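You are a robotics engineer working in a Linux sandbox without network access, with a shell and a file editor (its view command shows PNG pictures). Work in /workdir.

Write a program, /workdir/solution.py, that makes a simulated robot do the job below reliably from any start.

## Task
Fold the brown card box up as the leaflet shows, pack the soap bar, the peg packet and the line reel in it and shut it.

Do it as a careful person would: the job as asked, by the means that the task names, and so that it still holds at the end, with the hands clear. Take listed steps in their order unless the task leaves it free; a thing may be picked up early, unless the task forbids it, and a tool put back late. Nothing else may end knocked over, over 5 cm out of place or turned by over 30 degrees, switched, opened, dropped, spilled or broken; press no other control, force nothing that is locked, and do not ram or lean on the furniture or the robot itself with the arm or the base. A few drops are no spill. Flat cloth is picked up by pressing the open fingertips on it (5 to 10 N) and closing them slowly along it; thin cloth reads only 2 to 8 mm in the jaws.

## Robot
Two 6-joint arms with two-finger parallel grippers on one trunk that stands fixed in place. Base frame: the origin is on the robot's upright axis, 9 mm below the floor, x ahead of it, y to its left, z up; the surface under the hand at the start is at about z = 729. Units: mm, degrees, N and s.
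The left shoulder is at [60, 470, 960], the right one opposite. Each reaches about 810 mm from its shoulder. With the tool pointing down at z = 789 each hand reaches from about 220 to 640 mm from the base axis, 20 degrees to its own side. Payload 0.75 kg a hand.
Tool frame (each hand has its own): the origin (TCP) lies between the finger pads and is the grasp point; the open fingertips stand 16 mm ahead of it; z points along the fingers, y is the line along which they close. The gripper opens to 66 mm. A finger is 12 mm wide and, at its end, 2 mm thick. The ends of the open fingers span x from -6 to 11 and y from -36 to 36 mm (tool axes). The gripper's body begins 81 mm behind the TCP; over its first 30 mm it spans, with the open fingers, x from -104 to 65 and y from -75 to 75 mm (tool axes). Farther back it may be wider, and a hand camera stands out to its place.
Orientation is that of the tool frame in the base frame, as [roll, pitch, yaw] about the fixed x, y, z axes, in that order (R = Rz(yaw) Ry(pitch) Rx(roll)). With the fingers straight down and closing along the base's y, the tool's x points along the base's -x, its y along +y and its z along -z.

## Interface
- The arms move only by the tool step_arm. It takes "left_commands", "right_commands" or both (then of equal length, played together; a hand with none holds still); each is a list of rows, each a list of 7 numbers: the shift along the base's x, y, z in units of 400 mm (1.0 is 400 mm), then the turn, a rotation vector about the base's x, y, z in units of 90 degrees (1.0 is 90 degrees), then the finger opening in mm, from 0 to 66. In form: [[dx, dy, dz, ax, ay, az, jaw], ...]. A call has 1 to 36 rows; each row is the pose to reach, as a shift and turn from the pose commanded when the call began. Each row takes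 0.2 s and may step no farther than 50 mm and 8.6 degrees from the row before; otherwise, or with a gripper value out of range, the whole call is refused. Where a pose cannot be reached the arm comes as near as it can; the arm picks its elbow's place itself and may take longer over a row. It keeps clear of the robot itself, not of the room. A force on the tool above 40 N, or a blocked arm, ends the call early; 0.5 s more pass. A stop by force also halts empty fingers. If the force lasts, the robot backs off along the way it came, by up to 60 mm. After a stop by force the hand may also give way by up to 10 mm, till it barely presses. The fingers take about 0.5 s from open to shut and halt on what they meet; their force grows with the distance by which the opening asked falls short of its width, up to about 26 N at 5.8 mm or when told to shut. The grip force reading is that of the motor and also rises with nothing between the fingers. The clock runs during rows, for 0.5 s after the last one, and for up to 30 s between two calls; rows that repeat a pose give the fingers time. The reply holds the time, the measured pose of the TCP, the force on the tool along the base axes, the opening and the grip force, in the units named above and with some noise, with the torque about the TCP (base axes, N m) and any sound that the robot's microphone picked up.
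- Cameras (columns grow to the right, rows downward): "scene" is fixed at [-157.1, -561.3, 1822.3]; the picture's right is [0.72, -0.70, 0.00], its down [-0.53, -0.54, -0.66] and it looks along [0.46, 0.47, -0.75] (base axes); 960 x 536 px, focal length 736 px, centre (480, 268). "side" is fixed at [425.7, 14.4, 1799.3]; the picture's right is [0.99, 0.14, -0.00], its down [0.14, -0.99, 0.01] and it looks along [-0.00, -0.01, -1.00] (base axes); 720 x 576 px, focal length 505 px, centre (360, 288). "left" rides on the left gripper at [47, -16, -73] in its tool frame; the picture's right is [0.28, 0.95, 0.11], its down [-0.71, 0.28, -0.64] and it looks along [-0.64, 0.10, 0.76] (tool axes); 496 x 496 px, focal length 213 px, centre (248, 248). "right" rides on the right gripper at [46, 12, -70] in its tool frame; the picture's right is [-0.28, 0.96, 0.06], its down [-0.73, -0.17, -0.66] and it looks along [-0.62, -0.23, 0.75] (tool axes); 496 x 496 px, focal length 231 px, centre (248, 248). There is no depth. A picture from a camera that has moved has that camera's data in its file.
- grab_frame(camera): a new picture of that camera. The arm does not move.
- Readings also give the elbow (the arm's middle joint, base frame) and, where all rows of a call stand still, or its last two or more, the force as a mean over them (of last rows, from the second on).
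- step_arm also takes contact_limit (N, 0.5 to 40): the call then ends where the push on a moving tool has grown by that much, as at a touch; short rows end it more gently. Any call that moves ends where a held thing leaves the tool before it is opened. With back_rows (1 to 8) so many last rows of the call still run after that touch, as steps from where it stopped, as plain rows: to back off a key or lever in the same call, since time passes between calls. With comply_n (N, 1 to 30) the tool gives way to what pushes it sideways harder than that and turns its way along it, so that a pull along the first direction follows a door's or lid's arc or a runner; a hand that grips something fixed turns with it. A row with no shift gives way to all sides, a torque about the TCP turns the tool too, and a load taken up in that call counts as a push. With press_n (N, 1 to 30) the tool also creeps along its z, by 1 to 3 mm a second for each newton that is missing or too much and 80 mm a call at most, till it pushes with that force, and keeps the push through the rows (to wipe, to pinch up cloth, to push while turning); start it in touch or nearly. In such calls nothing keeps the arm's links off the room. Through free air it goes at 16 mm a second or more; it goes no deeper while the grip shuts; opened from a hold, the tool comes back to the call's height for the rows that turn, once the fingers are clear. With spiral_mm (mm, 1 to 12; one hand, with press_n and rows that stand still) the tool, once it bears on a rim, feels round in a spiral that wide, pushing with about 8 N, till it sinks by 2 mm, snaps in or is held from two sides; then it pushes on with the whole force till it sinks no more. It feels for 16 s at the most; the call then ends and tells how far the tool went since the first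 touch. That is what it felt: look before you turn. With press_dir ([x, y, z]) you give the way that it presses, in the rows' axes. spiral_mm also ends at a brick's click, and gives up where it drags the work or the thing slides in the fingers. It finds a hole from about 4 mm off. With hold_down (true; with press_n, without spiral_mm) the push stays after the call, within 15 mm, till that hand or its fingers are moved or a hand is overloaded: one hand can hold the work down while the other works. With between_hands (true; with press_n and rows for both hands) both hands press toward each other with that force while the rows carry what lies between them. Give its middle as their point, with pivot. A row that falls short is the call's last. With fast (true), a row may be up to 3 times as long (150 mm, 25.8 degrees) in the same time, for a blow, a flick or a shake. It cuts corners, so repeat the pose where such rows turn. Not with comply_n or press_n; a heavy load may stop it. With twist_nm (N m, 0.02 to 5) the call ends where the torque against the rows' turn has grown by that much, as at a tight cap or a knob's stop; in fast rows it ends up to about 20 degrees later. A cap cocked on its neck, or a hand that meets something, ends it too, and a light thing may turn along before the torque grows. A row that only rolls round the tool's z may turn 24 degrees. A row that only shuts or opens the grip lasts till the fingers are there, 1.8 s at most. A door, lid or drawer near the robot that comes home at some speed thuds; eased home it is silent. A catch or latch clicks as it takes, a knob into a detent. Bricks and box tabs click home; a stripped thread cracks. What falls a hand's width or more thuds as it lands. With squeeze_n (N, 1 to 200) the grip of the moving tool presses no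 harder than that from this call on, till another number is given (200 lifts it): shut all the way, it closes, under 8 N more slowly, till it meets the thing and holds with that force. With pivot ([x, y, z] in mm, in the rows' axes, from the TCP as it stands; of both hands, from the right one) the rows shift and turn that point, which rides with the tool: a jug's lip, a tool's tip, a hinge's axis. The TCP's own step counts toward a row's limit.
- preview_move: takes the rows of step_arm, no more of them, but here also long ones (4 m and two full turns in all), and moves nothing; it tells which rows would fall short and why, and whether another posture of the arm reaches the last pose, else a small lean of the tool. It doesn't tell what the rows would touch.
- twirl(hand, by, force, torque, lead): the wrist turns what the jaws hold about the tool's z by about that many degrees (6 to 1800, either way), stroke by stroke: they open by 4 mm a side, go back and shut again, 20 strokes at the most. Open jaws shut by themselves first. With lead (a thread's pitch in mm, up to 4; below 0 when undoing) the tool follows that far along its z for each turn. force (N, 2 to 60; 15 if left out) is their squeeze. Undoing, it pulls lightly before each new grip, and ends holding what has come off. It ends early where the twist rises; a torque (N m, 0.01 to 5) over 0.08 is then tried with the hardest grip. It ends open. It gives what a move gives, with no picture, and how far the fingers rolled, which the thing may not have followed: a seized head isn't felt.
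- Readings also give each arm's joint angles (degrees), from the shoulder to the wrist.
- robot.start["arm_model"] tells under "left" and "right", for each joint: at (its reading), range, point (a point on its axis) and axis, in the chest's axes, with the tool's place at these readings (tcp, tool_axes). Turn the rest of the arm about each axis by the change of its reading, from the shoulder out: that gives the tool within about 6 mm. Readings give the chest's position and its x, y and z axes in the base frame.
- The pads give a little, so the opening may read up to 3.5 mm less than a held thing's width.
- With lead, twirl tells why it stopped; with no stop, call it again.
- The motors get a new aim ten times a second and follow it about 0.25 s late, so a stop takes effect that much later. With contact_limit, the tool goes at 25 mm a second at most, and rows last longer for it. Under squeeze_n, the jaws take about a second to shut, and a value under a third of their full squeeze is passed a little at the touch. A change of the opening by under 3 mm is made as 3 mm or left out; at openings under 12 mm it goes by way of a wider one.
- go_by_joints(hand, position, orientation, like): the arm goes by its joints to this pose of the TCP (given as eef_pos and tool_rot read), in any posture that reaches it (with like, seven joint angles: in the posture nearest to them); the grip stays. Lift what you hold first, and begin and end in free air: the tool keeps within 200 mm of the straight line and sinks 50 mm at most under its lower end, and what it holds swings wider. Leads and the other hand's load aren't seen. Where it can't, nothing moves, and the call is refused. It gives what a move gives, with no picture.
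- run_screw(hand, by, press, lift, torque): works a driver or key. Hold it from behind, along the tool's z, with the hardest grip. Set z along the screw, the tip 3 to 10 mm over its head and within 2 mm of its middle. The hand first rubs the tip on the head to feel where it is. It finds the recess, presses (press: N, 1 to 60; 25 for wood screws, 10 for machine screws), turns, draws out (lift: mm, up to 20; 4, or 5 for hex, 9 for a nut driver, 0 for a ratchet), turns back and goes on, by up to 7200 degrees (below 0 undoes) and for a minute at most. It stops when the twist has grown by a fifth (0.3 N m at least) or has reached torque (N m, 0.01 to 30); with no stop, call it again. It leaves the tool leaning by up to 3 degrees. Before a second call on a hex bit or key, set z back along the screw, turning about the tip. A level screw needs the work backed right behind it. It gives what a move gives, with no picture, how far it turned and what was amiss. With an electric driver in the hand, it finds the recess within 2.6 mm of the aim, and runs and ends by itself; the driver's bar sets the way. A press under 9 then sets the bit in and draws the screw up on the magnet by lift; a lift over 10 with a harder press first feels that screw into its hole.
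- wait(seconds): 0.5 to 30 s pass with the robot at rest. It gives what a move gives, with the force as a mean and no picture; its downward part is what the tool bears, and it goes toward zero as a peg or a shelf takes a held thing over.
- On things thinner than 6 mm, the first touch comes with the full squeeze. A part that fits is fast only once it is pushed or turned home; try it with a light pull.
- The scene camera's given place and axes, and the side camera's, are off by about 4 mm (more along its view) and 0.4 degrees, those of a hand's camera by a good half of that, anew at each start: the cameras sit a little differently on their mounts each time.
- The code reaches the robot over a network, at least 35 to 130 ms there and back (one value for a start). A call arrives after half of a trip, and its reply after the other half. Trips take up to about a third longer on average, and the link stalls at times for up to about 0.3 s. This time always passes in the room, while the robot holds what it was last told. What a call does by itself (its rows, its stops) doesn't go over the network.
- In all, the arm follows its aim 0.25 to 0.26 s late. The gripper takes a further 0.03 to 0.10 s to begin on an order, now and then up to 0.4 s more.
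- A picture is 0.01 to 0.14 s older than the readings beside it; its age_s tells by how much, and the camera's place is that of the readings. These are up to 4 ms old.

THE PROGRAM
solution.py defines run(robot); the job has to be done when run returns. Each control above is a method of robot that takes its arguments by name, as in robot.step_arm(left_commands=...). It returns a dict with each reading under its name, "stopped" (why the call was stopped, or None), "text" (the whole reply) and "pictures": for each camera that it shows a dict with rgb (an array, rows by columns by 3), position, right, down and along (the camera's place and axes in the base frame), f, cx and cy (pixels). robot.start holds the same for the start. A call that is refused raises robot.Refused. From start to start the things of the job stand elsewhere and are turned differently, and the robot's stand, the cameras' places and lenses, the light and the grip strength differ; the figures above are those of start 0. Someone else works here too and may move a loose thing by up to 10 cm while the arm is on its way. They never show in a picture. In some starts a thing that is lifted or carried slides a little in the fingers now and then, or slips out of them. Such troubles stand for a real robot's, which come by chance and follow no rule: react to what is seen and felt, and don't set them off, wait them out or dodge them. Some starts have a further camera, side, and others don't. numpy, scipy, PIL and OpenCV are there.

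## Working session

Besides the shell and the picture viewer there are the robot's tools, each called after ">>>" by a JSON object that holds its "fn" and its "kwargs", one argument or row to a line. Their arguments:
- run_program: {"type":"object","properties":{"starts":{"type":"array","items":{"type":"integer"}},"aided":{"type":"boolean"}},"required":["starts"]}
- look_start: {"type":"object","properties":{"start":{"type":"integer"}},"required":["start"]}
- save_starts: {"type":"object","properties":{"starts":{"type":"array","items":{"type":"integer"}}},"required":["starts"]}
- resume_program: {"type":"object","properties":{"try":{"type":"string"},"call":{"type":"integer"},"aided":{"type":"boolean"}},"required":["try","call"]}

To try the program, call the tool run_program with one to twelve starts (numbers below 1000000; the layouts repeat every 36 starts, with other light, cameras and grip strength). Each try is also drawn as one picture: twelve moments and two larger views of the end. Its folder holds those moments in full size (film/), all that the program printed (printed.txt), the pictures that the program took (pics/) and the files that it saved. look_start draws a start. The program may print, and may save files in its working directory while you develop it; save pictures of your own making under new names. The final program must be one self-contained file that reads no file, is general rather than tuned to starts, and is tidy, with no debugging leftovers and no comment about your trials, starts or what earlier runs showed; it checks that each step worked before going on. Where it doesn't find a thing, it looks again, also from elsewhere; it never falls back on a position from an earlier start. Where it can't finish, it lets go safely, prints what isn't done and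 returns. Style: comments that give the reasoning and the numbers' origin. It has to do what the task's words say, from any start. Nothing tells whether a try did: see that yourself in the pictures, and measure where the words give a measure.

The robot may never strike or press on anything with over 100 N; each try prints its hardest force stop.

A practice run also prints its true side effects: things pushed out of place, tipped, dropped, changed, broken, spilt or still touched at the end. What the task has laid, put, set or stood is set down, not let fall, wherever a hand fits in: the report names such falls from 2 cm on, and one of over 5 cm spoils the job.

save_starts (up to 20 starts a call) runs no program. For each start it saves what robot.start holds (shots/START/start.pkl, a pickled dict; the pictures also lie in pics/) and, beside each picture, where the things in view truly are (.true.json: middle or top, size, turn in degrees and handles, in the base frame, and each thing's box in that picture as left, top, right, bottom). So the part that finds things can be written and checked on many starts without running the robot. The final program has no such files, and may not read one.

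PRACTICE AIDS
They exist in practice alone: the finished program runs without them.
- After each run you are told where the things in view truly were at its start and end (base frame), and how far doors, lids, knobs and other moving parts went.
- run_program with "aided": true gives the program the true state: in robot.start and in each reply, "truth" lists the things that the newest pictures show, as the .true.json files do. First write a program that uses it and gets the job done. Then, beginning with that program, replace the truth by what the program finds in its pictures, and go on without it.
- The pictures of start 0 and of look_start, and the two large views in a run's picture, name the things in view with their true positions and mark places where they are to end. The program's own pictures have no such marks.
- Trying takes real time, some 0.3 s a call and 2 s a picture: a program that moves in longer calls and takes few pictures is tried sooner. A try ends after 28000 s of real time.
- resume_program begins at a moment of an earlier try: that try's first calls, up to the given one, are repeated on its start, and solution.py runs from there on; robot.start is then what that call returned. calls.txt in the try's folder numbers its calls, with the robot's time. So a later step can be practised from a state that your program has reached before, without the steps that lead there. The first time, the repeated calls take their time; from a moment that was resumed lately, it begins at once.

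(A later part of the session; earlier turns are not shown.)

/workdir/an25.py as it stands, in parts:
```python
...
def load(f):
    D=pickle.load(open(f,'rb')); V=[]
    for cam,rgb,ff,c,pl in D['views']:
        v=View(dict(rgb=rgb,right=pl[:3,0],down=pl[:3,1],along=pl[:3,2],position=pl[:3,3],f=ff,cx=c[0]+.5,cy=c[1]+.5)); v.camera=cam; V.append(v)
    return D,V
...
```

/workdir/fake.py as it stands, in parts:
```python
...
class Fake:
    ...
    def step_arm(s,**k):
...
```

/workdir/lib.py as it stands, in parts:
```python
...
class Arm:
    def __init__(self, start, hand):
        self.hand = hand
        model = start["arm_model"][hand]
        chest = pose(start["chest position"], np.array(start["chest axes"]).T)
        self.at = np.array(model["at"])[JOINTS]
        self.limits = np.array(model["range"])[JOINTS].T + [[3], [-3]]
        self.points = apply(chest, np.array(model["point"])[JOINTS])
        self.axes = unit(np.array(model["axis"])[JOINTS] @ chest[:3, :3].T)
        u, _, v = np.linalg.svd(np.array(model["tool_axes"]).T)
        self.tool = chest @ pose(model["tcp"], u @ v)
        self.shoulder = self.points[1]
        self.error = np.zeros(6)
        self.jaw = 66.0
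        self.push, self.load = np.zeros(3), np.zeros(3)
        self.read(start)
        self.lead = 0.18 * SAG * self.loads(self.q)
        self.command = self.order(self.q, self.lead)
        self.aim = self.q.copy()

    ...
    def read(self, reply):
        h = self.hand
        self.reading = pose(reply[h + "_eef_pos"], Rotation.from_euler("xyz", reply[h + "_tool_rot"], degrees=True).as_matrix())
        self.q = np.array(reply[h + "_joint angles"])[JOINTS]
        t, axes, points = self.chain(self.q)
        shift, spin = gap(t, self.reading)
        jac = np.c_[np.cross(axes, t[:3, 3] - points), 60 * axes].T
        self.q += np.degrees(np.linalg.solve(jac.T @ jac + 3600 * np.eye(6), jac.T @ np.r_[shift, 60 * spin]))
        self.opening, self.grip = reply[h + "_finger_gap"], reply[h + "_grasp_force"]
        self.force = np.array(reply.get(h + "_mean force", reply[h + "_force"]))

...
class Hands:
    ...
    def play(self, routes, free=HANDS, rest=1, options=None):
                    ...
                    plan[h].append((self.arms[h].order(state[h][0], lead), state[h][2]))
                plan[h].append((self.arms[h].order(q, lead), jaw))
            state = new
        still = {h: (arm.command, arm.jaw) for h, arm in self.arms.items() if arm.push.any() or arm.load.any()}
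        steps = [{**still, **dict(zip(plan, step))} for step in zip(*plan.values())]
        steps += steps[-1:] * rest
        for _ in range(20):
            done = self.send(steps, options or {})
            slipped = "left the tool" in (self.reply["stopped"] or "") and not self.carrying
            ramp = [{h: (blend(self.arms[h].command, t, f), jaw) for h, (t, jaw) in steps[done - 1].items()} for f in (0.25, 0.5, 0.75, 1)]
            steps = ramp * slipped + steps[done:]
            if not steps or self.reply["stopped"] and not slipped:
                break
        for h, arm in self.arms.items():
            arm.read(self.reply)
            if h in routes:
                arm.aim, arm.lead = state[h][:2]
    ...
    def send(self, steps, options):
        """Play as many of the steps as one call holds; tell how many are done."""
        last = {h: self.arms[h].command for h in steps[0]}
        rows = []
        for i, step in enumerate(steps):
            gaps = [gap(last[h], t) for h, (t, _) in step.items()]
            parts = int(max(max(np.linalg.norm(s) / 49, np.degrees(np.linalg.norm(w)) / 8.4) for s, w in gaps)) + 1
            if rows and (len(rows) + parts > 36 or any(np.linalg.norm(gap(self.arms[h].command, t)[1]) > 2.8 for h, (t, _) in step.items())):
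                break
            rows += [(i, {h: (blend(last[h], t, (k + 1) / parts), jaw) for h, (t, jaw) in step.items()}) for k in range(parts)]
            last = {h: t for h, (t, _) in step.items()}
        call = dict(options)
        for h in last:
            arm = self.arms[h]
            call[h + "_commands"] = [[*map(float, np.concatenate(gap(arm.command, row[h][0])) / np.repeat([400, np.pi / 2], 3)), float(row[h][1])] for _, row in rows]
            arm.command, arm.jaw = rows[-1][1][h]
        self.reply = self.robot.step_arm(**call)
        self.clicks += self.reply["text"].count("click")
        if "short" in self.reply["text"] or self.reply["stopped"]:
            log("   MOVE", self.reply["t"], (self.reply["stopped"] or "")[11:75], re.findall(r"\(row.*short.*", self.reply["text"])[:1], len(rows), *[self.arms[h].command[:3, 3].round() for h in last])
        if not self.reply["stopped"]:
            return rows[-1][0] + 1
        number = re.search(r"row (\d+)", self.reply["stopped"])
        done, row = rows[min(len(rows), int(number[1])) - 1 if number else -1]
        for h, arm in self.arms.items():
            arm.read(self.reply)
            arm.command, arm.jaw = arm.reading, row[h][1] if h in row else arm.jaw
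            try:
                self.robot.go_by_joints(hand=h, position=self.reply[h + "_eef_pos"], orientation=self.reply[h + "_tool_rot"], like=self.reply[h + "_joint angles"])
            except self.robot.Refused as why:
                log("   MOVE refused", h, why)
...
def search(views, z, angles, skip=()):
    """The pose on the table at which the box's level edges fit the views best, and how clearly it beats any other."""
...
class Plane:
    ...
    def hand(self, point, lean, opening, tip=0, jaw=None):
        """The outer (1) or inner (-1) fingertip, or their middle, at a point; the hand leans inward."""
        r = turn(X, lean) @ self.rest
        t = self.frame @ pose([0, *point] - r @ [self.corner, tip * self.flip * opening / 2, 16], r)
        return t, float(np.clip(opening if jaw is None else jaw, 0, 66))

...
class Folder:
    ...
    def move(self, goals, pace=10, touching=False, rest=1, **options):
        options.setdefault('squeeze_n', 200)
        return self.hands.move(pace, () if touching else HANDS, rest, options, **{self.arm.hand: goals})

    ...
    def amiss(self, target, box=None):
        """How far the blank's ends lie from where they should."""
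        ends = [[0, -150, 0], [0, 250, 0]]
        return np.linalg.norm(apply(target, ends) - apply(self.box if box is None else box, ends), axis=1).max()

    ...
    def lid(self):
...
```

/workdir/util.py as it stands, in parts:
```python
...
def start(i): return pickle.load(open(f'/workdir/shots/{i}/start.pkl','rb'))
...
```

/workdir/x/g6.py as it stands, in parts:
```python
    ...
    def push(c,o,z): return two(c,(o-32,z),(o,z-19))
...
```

```bash
cd /workdir && grep -n "for lid, \*finger in HORN" -A6 src/f_job.py; cat fake.py; ls; ls x | tail -30
```

```text
684:        for lid, *finger in HORN:
685-            self.hands.move(6, (), 0, left=pressing(back, lid), right=horn(front, *finger))
686-            left.insist(10)
687-            right.insist(5)
688-            self.spy("horn", front)
689-        right.load = 0 * Z
690-        self.hands.move(20, right=[horn(front, 10, 70, -45), horn(front, 90, 130, -30)])
# kinematic stand-in: python3 fake.py START [START..]  (checks reach/syntax only)
import sys,os,runpy,pickle,json,glob,numpy as np,traceback
sys.path.insert(0,'/workdir'); import lib
from scipy.spatial.transform import Rotation
class Fake:
    class Refused(Exception): pass
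    def __init__(s,i):
        s.start=pickle.load(open(f'/workdir/shots/{i}/start.pkl','rb')); T={}
        for f in sorted(glob.glob(f'/workdir/shots/{i}/pics/*.true.json'))[::-1]:
            for t in json.load(open(f))['things']: T[t['name']]=t
        s.start['truth']=list(T.values()); s.r=dict(s.start); s.a={h:lib.Arm(s.start,h) for h in lib.HANDS}; s.n=0
    def step_arm(s,**k):
        s.r=dict(s.r); s.n+=1
        for h,a in s.a.items():
            rows=k.get(h+'_commands')
            if not rows: continue
            assert len(rows)<=36
            d=np.diff(np.array([[0]*7]+rows),axis=0)
            assert np.linalg.norm(d[:,:3],axis=1).max()*400<=50 and np.linalg.norm(d[:,3:6],axis=1).max()*90<=14
            c=a.command
            for r in rows:
                a.command=lib.pose(c[:3,3]+400*np.array(r[:3]),lib.rot(np.array(r[3:6])*np.pi/2)@c[:3,:3])
                q,m=a.solve(a.command,a.q); q=q+lib.SAG*a.loads(q); b=a.band(q); a.q=np.clip(a.q,q-b,q+b)
            T=a.chain(a.q)[0]
            s.r.update({h+'_eef_pos':T[:3,3],h+'_tool_rot':Rotation.from_matrix(T[:3,:3]).as_euler('xyz',degrees=True),h+'_joint angles':np.insert(a.q,2,0),h+'_finger_gap':r[6]})
        s.r['t']+=.2*len(k.get('left_commands') or k['right_commands'])+.6
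        return s.r
    def wait(s,**k): return s.r
    def preview_move(s,**k): return {"text":""}
    def grab_frame(s,camera): return {'pictures':{camera:s.start['pictures'][camera]},'truth':s.start['truth']}
os.makedirs('/tmp/fk',exist_ok=True); os.chdir('/tmp/fk')
for i in sys.argv[1:]:
    open('log.txt','w'); r=Fake(i)
    try: runpy.run_path('/workdir/solution.py')['run'](r); print(i,'ok',r.n,round(r.r['t']))
    except Exception: print(i,traceback.format_exc()[-700:])
__pycache__
an1.py
an10.py
an11.py
an12.py
an13.py
an14.py
an15.py
an16.py
an17.py
an18.py
an19.py
an2.py
an20.py
an21.py
an22.py
an23.py
an24.py
an25.py
an26.py
an27.py
an28.py
an29.py
an3.py
an30.py
an31.py
an32.py
an33.py
an34.py
an35.py
an4.py
an5.py
an6.py
an7.py
an8.py
an9.py
build.sh
cal.pkl
dev.py
ed.py
fake.py
kin.py
last.py
lg.sh
lib.py
logs.sh
maps
mont.py
old_src
pics
pk.py
runs
same.py
shots
show.sh
solution.py
src
start0
state
util.py
v
x
h11.py
h12.py
h2.py
h3.py
h4.py
h5.py
h6.py
h7.py
h8.py
h9.py
id.py
j1.py
j2.py
j3.py
j4.py
k1.py
k2.py
lib_before_tidy.py
old_job_097.py
old_tuck.py
p1.py
probe.py
pv.py
pv2.py
rock.py
s1.py
s2.py
sol_123.py
sol_128.py
t1.py
```

View /workdir/start0/pics/000_scene.png

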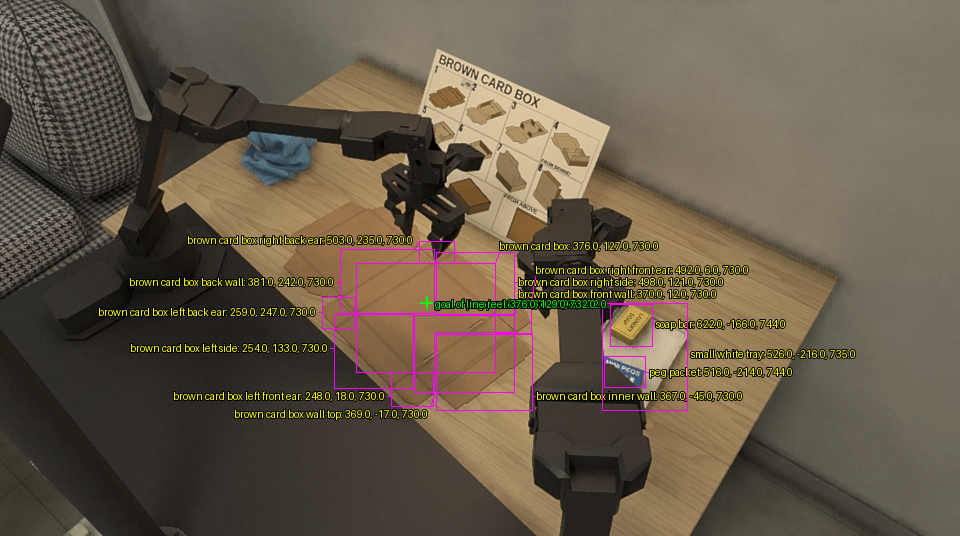

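```bash
cd /workdir && diff -rq src old_src; cat > src/a_base.py <<'EOF'
"""Fold a die-cut card box, pack three goods in it and shut it.

The plan
  1. Survey. The flat blank is a known pattern, so pictures of it from many hand poses give its place, the table's
     height and the errors of both arms and all cameras. What else stands on the table is charted, to keep clear of it.
  2. Fold the sides up, turn the ears in and roll the double front wall over them till its tabs click. The creases of
     the wings, the flap and the back wall are bent ahead, while the table can still back the lid.
  3. Set the soap bar, the peg packet and the line reel down side by side in the box.
  4. Raise the back wall, swing the lid over and tuck its flap in behind the front wall.
After each move on the card, the box's pose and its creases' angles are fitted to new pictures, and the move is
repeated until the crease stands where it should.

What shapes the moves
  - The blank slides under half a newton, but a fresh crease resists with about 125 N mm, which is 2.5 N at a wall's
    edge. So one fingertip pins the card behind a crease while the other finger of the same hand works the flap.
  - A crease that is held for 8 s springs back to about 0.6 of its angle, so a right angle takes a bend of 150 degrees.
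  - The arms give by about 2 mm a newton and their force readings are mostly friction. So forces are not felt for:
    they are set, by aiming the joints beyond the touch.

Units are mm, degrees, N and s. A pose is a 4 x 4 matrix, in the base frame unless said otherwise. A goal is a pair of
the TCP's pose and the jaws' opening.
"""

import contextlib
import re

import cv2
import numpy as np
from scipy import ndimage
from scipy.spatial.transform import Rotation

HANDS = ("left", "right")
X, Y, Z = np.eye(3)


class Failed(Exception):
    """A step could not be done; the text says what is amiss."""


# ---------------------------------------------------------------------------------------------------------------- poses

def unit(v):
    v = np.asarray(v, float)
    return v / np.linalg.norm(v, axis=-1, keepdims=True)


def rot(v):
    """Rotation matrix of a rotation vector in radians."""
    a = float(np.sqrt(v[0] ** 2 + v[1] ** 2 + v[2] ** 2))
    if a < 1e-12:
        return np.eye(3)
    x, y, z = v[0] / a, v[1] / a, v[2] / a
    k = np.array([[0, -z, y], [z, 0, -x], [-y, x, 0]])
    return np.eye(3) + np.sin(a) * k + (1 - np.cos(a)) * k @ k


def turn(axis, degrees):
    return rot(np.asarray(axis, float) * np.radians(degrees))


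def rotvec(r):
    """Rotation vector, in radians, of a rotation matrix or a pose."""
    v = 0.5 * np.array([r[2, 1] - r[1, 2], r[0, 2] - r[2, 0], r[1, 0] - r[0, 1]])
    sin, cos = np.sqrt(v @ v), (r[0, 0] + r[1, 1] + r[2, 2] - 1) / 2
    if cos < -0.99:  # near a half turn the quick formula loses the axis
        return Rotation.from_matrix(r[:3, :3]).as_rotvec()
    return v * (np.arctan2(sin, cos) / sin if sin > 1e-12 else 1)


def pose(p=(0, 0, 0), r=None):
    t = np.eye(4)
    t[:3, 3] = p
    if r is not None:
        t[:3, :3] = r
    return t


def inverse(t):
    return pose(-t[:3, :3].T @ t[:3, 3], t[:3, :3].T)


def apply(t, points):
    return np.asarray(points, float) @ t[:3, :3].T + t[:3, 3]


def apply_each(poses, points):
    """Each point moved by its own pose."""
    return np.einsum("nij,nj->ni", poses[:, :3, :3], points) + poses[:, :3, 3]


def about(point, axis, degrees):
    """The motion that turns things about a line."""
    r = turn(axis, degrees)
    return pose(point - r @ point, r)


def nudge(t, x, centre=None):
    """Pose t shifted by x[:3] and turned by x[3:6] about a centre, which is its own origin if left out."""
    centre = t[:3, 3] if centre is None else centre
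    r = rot(np.radians(x[3:6]))
    return pose(centre + x[:3] - r @ centre, r) @ t


def gap(a, b):
    """Shift and rotation vector that lead from pose a to pose b."""
    return b[:3, 3] - a[:3, 3], rotvec(b[:3, :3] @ a[:3, :3].T)


def blend(a, b, f):
    """The pose a fraction f of the way from a to b."""
    shift, spin = gap(a, b)
    return pose(a[:3, 3] + f * shift, rot(f * spin) @ a[:3, :3])


def lifted(goal, by):
    return pose(by * Z) @ goal[0], goal[1]


def heading(v):
    return np.degrees(np.arctan2(v[1], v[0]))


def wrap(degrees):
    return (degrees + 180) % 360 - 180


EOF
cat > src/b_arm.py <<'EOF'
# ----------------------------------------------------------------------------------------------------------------- arms

# From the robot's data: the widest opening, the squeeze_n that means no limit, the tool's axes when it points down,
# and the middle of the fingers' ends in the tool frame.
OPEN, FULL = 66, 200
DOWN = np.diag([-1.0, 1, -1])
TIP = np.array([3.5, 0, 16])

# The hand's bulk as blocks in the tool frame (x, y and z ranges), their corners, and the corners of the open fingers.
BLOCKS = np.array([[[-15, 15], [-75, 75], [-100, -75]],  # the fingers' rail
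                   [[-115, -35], [-30, 30], [-145, -93]],  # the housing that stands out behind
                   [[30, 67], [-25, 25], [-97, -73]],  # the hand's camera
                   [[-35, 35], [-35, 35], [-170, -100]]], float)  # the wrist
HULL = np.array([[x, y, z] for xs, ys, zs in BLOCKS for x in xs for y in ys for z in zs])
KNUCKLES = np.array([[i * x, j * y, z] for x, y, z in ((19, 54, -65), (8, 39, -25)) for i in (-1, 1) for j in (-1, 1)])

# Front and top of the deck that the arms stand on, with the margin that the robot itself keeps from it.
DECK_X, DECK_Z = 186, 842

# Of the seven joint readings, the third never moves. For the other six, from the waist out, the lag of the reading
# behind the command: by sliding friction, by sticking on top of that, and for each N m of the arm's weight.
JOINTS = [0, 1, 3, 4, 5, 6]
BAND = np.array([0.15, 0.65, 0.33, 0.15, 0.17, 0.2])
STICK = np.array([0.08, 0.25, 0.2, 0.3, 0.3, 0.3])
SAG = np.array([0.16, 0.16, 0.1, 0.47, 0.56, 1.16])
# SAG goes with the rough weights in Arm.loads; a true N m from a push turns a joint this many times as far.
GIVE = 1.45


class Arm:
    """One arm's kinematics, and the command that brings its soft joints to where they are wanted.

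    q        the joints as read
    error    true joint angles less the read ones, which the survey finds
    aim      where the joints were last meant to be
    lead     how far each joint's command runs ahead against friction
    push     a force that the fingertip is to exert
    load     a further force, built up by insist
    command  the pose last sent, which the rows of the next call start from
    """

    def __init__(self, start, hand):
        self.hand = hand
        model = start["arm_model"][hand]
        chest = pose(start["chest position"], np.array(start["chest axes"]).T)
        self.at = np.array(model["at"])[JOINTS]
        self.limits = np.array(model["range"])[JOINTS].T + [[3], [-3]]  # 3 degrees are left for lead and sag
        self.points = apply(chest, np.array(model["point"])[JOINTS])
        self.axes = unit(np.array(model["axis"])[JOINTS] @ chest[:3, :3].T)
        u, _, v = np.linalg.svd(np.array(model["tool_axes"]).T)  # squares the rounded axes up
        self.tool = chest @ pose(model["tcp"], u @ v)
        self.shoulder = self.points[1]
        self.error = np.zeros(6)
        self.jaw = OPEN
        self.push, self.load = np.zeros(3), np.zeros(3)
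        self.read(start)
        self.lead = 0.18 * SAG * self.loads(self.q)  # before the first move, friction bears a fifth of the weight
        self.command = self.order(self.q, self.lead)
        self.aim = self.q.copy()

    def chain(self, q):
        """The tool's pose, and each joint's axis and a point on it."""
        t, axes, points = np.eye(4), [], []
        for axis, point, angle in zip(self.axes, self.points, q - self.at):
            t = t @ about(point, axis, angle)
            axes.append(t[:3, :3] @ axis)
            points.append(t[:3, :3] @ point + t[:3, 3])
        return t @ self.tool, np.array(axes), np.array(points)

    def solve(self, target, q):
        """Joint angles near q for a pose, by damped Newton steps, and the miss; a radian counts as 200 mm."""
        q = np.array(q, float)
        for _ in range(40):
            t, axes, points = self.chain(q)
            shift, spin = gap(t, target)
            miss = np.r_[shift, 200 * spin]
            if miss @ miss < 1e-3:
                break
            jac = np.c_[np.cross(axes, t[:3, 3] - points), 200 * axes].T
            step = np.degrees(np.linalg.solve(jac.T @ jac + 25 * np.eye(6), jac.T @ miss))
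            q = np.clip(q + step * min(1, 20 / abs(step).max()), *self.limits)
        return q, np.sqrt(miss @ miss)

    def read(self, reply):
        """Take a reply in. Its joint angles are rounded to 0.1 degrees, 1 mm at the hand, so its pose refines them."""
        h = self.hand
        self.reading = pose(reply[h + "_eef_pos"],
                            Rotation.from_euler("xyz", reply[h + "_tool_rot"], degrees=True).as_matrix())
        self.q = np.array(reply[h + "_joint angles"])[JOINTS]
        t, axes, points = self.chain(self.q)
        shift, spin = gap(t, self.reading)
        jac = np.c_[np.cross(axes, t[:3, 3] - points), 60 * axes].T
        self.q += np.degrees(np.linalg.solve(jac.T @ jac + 3600 * np.eye(6), jac.T @ np.r_[shift, 60 * spin]))
        self.opening, self.grip = reply[h + "_finger_gap"], reply[h + "_grasp_force"]
        self.force = np.array(reply.get(h + "_mean force", reply[h + "_force"]))  # dev

    def loads(self, q):
        """Gravity's moment about each joint, in N m, for rough weights at the elbow, the wrist and the hand."""
        t, axes, points = self.chain(q)
        out = np.zeros(6)
        for place, newtons, joints in ((points[2], 8, 2), (points[4], 5, 3), (apply(t, [-10, 0, -110]), 8, 6)):
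            arm = place - points[:joints]
            out[:joints] += newtons * (arm[:, 0] * axes[:joints, 1] - arm[:, 1] * axes[:joints, 0]) / 1000
        return out

    def band(self, q):
        """Each joint's lag by friction; the shoulder's grows with the weight that it bears."""
        band = BAND.copy()
        band[1] += 0.07 * abs(self.loads(q)[1])
        return band

    def true(self, q=None):
        """Where the tool truly is at these readings, or now."""
        q = self.q if q is None else q
        return self.chain(q + self.error)[0]

    def joints_for(self, target, q):
        """The readings near q at which the tool truly has a pose, and the miss."""
        real, miss = self.solve(target, q + self.error)
        return real - self.error, miss

    def posture(self, target):
        """As joints_for, from a fresh guess: the waist toward the wrist, the elbow up and the wrist bent down."""
        waist = self.axes[0, 2] * heading(target[:3, 3] - 180 * target[:3, 2] - self.shoulder)
        q = np.array([waist, 30, 90, 0, 55, 0.0])
        q[5] = np.clip(np.degrees(gap(self.chain(q)[0], target)[1] @ self.chain(q)[1][5]), -165, 165)
        return self.joints_for(target, q)

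    def strain(self, goals, floor):
        """How awkward a run of goals is: 0 is easy, 12 is tight and 100 is out of reach.

        It counts the degrees within 12 of a joint's limit or within 30 of a straight wrist, where the forearm would
        spin round, and five times the millimetres within 5 of the deck or within 15 of the floor.
        """
        q, _ = self.posture(goals[0][0])
        worst = 0
        for target, _ in goals:
            q, miss = self.joints_for(target, q)
            hull = apply(self.chain(q)[0], np.r_[HULL, KNUCKLES])
            room = min(np.maximum(hull[:, 0] - DECK_X, hull[:, 2] - DECK_Z).min(),
                       apply(target, HULL)[:, 2].min() - floor - 10)
            margin = np.minimum(q - self.limits[0], self.limits[1] - q).min()
            worst = max(worst, 100 * (miss > 1) + max(0, 12 - margin) + max(0, 30 - abs(q[4])) + 5 * max(0, 5 - room))
        return worst

    def order(self, q, lead):
        """The pose to command so that friction, weight and the wanted force leave the joints at q."""
        t, axes, points = self.chain(q)
        levers = np.cross(axes, apply(t, TIP) - points) / 1000
        lead = np.where(lead * (levers @ self.push) < -0.2, 0, lead)  # a lead against the push would unload it
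        return self.chain(q + lead + SAG * (GIVE * levers @ (self.push + self.load) - self.loads(q)))[0]

    def insist(self, most):
        """Add 70 % of the force that the fingertip's lag tells of to the load, up to most newtons; tell the lag."""
        t, axes, points = self.chain(self.q)
        levers = np.cross(axes, apply(t, TIP) - points)
        give = levers.T @ (np.radians(GIVE * SAG)[:, None] * levers) / 1000
        lag = apply(self.chain(self.aim)[0], TIP) - apply(t, TIP)
        self.load = self.load + 0.7 * np.linalg.solve(give + 0.2 * np.eye(3), lag)
        self.load *= min(1, most / (np.linalg.norm(self.load) + 1e-9))
        self.aim = self.q.copy()
        return np.linalg.norm(lag)

    def route(self, goals, pace):
        """Joint angles and openings, row by row, on straight lines through goals; pace is a row's length in mm."""
        q, jaw, rows = self.aim, self.jaw, []
        here = self.true(q)
        for there, opening in goals:
            shift, spin = gap(here, there)
            n = int(max(1, np.ceil(np.linalg.norm(shift) / pace - 0.05),
                        np.ceil(np.degrees(np.linalg.norm(spin)) / min(7, 1.5 + pace / 3))))
            for i in range(1, n + 1):
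                q, miss = self.joints_for(blend(here, there, i / n), q)
                if miss > 25:
                    raise Failed(f"the {self.hand} arm does not reach {there[:3, 3].round()}")
                rows.append((q, jaw + (opening - jaw) * i / n))
            here, jaw = there, opening
        return rows

    def flight(self, goal, height):
        """As route, but up to a height, over by the joints, so that the wrist can unwind, and down on the goal."""
        here, (there, jaw) = self.true(self.aim), goal
        height = max(height, min(there[2, 3], here[2, 3] + 80))
        over = [pose(max(0, height - t[2, 3]) * Z) @ t for t in (here, there)]
        end, miss = self.posture(there)
        if miss > 25:
            raise Failed(f"the {self.hand} arm does not reach {there[:3, 3].round()}")
        up, down = [self.aim], [end]
        for path, low, high in ((up, here, over[0]), (down, there, over[1])):
            for f in np.linspace(0, 1, int((high[2, 3] - low[2, 3]) / 32) + 2)[1:]:
                path.append(self.joints_for(blend(low, high, f), path[-1])[0])
        first, last = up[-1], down.pop()
        n = int(max(abs(last - first).max() / 7.5, np.linalg.norm(gap(*over)[0]) / 40)) + 1
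        return [(q, self.jaw) for q in up[1:]] + [(q, jaw) for q in [*np.linspace(first, last, n + 1)[1:], *down[::-1]]]


class Hands:
    """Plays the arms' routes as calls of step_arm, and counts the clicks heard meanwhile."""

    def __init__(self, robot):
        self.robot = robot
        self.arms = {h: Arm(robot.start, h) for h in HANDS}
        self.left, self.right = self.arms["left"], self.arms["right"]
        self.reply, self.clicks, self.carrying = robot.start, 0, False

    def move(self, pace, touching=False, rest=1, squeeze=None, **goals):
        """Move one or both hands, given by name, through a goal or a list of them; tell why it stopped, if it did."""
        routes = {h: self.arms[h].route(g if isinstance(g, list) else [g], pace) for h, g in goals.items()}
        return self.play(routes, touching, rest, squeeze)

    def plan(self, routes):
        """The hands' commands for each row of their routes, and each arm's aim and lead at the end."""
        state = {h: (self.arms[h].aim, self.arms[h].lead, self.arms[h].jaw) for h in routes}
        still = {h: (arm.command, arm.jaw) for h, arm in self.arms.items() if arm.push.any() or arm.load.any()}
        steps = []
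        for i in range(max(len(route) for route in routes.values())):
            before, state, reversing = state, {}, False
            for h, route in routes.items():
                arm, (q0, lead0, _) = self.arms[h], before[h]
                q, jaw = route[min(i, len(route) - 1)]
                band = arm.band(q)
                lead = np.clip(lead0 + 20 * (q - q0), -band, band)  # it follows the way that the joint turns
                reversing |= abs(lead - lead0)[1] > 1.0 and not arm.push.any()
                state[h] = (q, lead, jaw)
            # The shoulder has by far the most friction; where it turns back, it gets a row to take up the slack.
            for rows in (before, state) if reversing else (state,):
                steps.append({**still, **{h: (self.arms[h].order(rows[h][0], state[h][1]), rows[h][2]) for h in rows}})
        return steps, {h: state[h][:2] for h in routes}

    def play(self, routes, touching=False, rest=1, squeeze=None):
        """Run the routes, with rest rows at the end. What lag is left in free air is friction, and is kept as lead."""
        steps, ends = self.plan(routes)
        steps += steps[-1:] * rest
        for _ in range(20):
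            done = self.send(steps, squeeze)
            # The robot takes card that slides out of the jaws for a lost load and stops; such a move is taken up again.
            slid = "left the tool" in (self.reply["stopped"] or "") and not self.carrying
            ramp = [{h: (blend(self.arms[h].command, t, f), jaw) for h, (t, jaw) in steps[done - 1].items()}
                    for f in (0.25, 0.5, 0.75, 1) if slid]
            steps = ramp + steps[done:]
            if not steps or self.reply["stopped"] and not slid:
                break
        for h, arm in self.arms.items():
            arm.read(self.reply)
            if h in routes:
                arm.aim, arm.lead = ends[h]
                if self.reply["stopped"]:
                    arm.aim, arm.lead = arm.q.copy(), np.zeros(6)
                elif not touching:
                    band = arm.band(arm.q) + STICK
                    arm.lead = np.clip(arm.aim + arm.lead - arm.q, -band, band)
                    arm.aim = arm.q.copy()
                    arm.command = arm.order(arm.aim, arm.lead)
        return self.reply["stopped"]

    def send(self, steps, squeeze):
        """Play as many of the steps as one call holds; tell how many are done.

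        A call has at most 36 rows, of at most 50 mm and 8.6 degrees each, in units of 400 mm and 90 degrees. Its whole
        turn is kept under 2.8 radians, since a rotation vector flips at a half turn.
        """
        begin = last = {h: self.arms[h].command for h in steps[0]}
        rows = []
        for i, step in enumerate(steps):
            gaps = [gap(last[h], t) for h, (t, _) in step.items()]
            parts = int(max(max(np.linalg.norm(s) / 49, np.degrees(np.linalg.norm(w)) / 8.4) for s, w in gaps)) + 1
            turned = max(np.linalg.norm(gap(begin[h], t)[1]) for h, (t, _) in step.items())
            if rows and (len(rows) + parts > 36 or turned > 2.8):
                break
            rows += [(i, {h: (blend(last[h], t, (k + 1) / parts), jaw) for h, (t, jaw) in step.items()})
                     for k in range(parts)]
            last = {h: t for h, (t, _) in step.items()}
        call = {"squeeze_n": squeeze} if squeeze else {}
        units = np.repeat([400, np.pi / 2], 3)
        for h in begin:
            goals = [row[h] for _, row in rows]
            call[h + "_commands"] = [np.r_[np.concatenate(gap(begin[h], t)) / units, jaw].tolist() for t, jaw in goals]
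            self.arms[h].command, self.arms[h].jaw = goals[-1]
        self.reply = self.robot.step_arm(**call)
        self.clicks += self.reply["text"].count("click")
        if not self.reply["stopped"]:
            return rows[-1][0] + 1
        number = re.search(r"row (\d+)", self.reply["stopped"])
        done, row = rows[min(len(rows), int(number[1])) - 1 if number else -1]
        # A stop leaves both hands with commands that no reading tells. Sending each to where it is makes them known.
        for h, arm in self.arms.items():
            arm.read(self.reply)
            arm.command, arm.jaw = arm.reading, row[h][1] if h in row else arm.jaw
            with contextlib.suppress(self.robot.Refused):
                self.robot.go_by_joints(hand=h, position=self.reply[h + "_eef_pos"],
                                        orientation=self.reply[h + "_tool_rot"], like=self.reply[h + "_joint angles"])
        return done + 1


EOF
```

```text
(no output)
```

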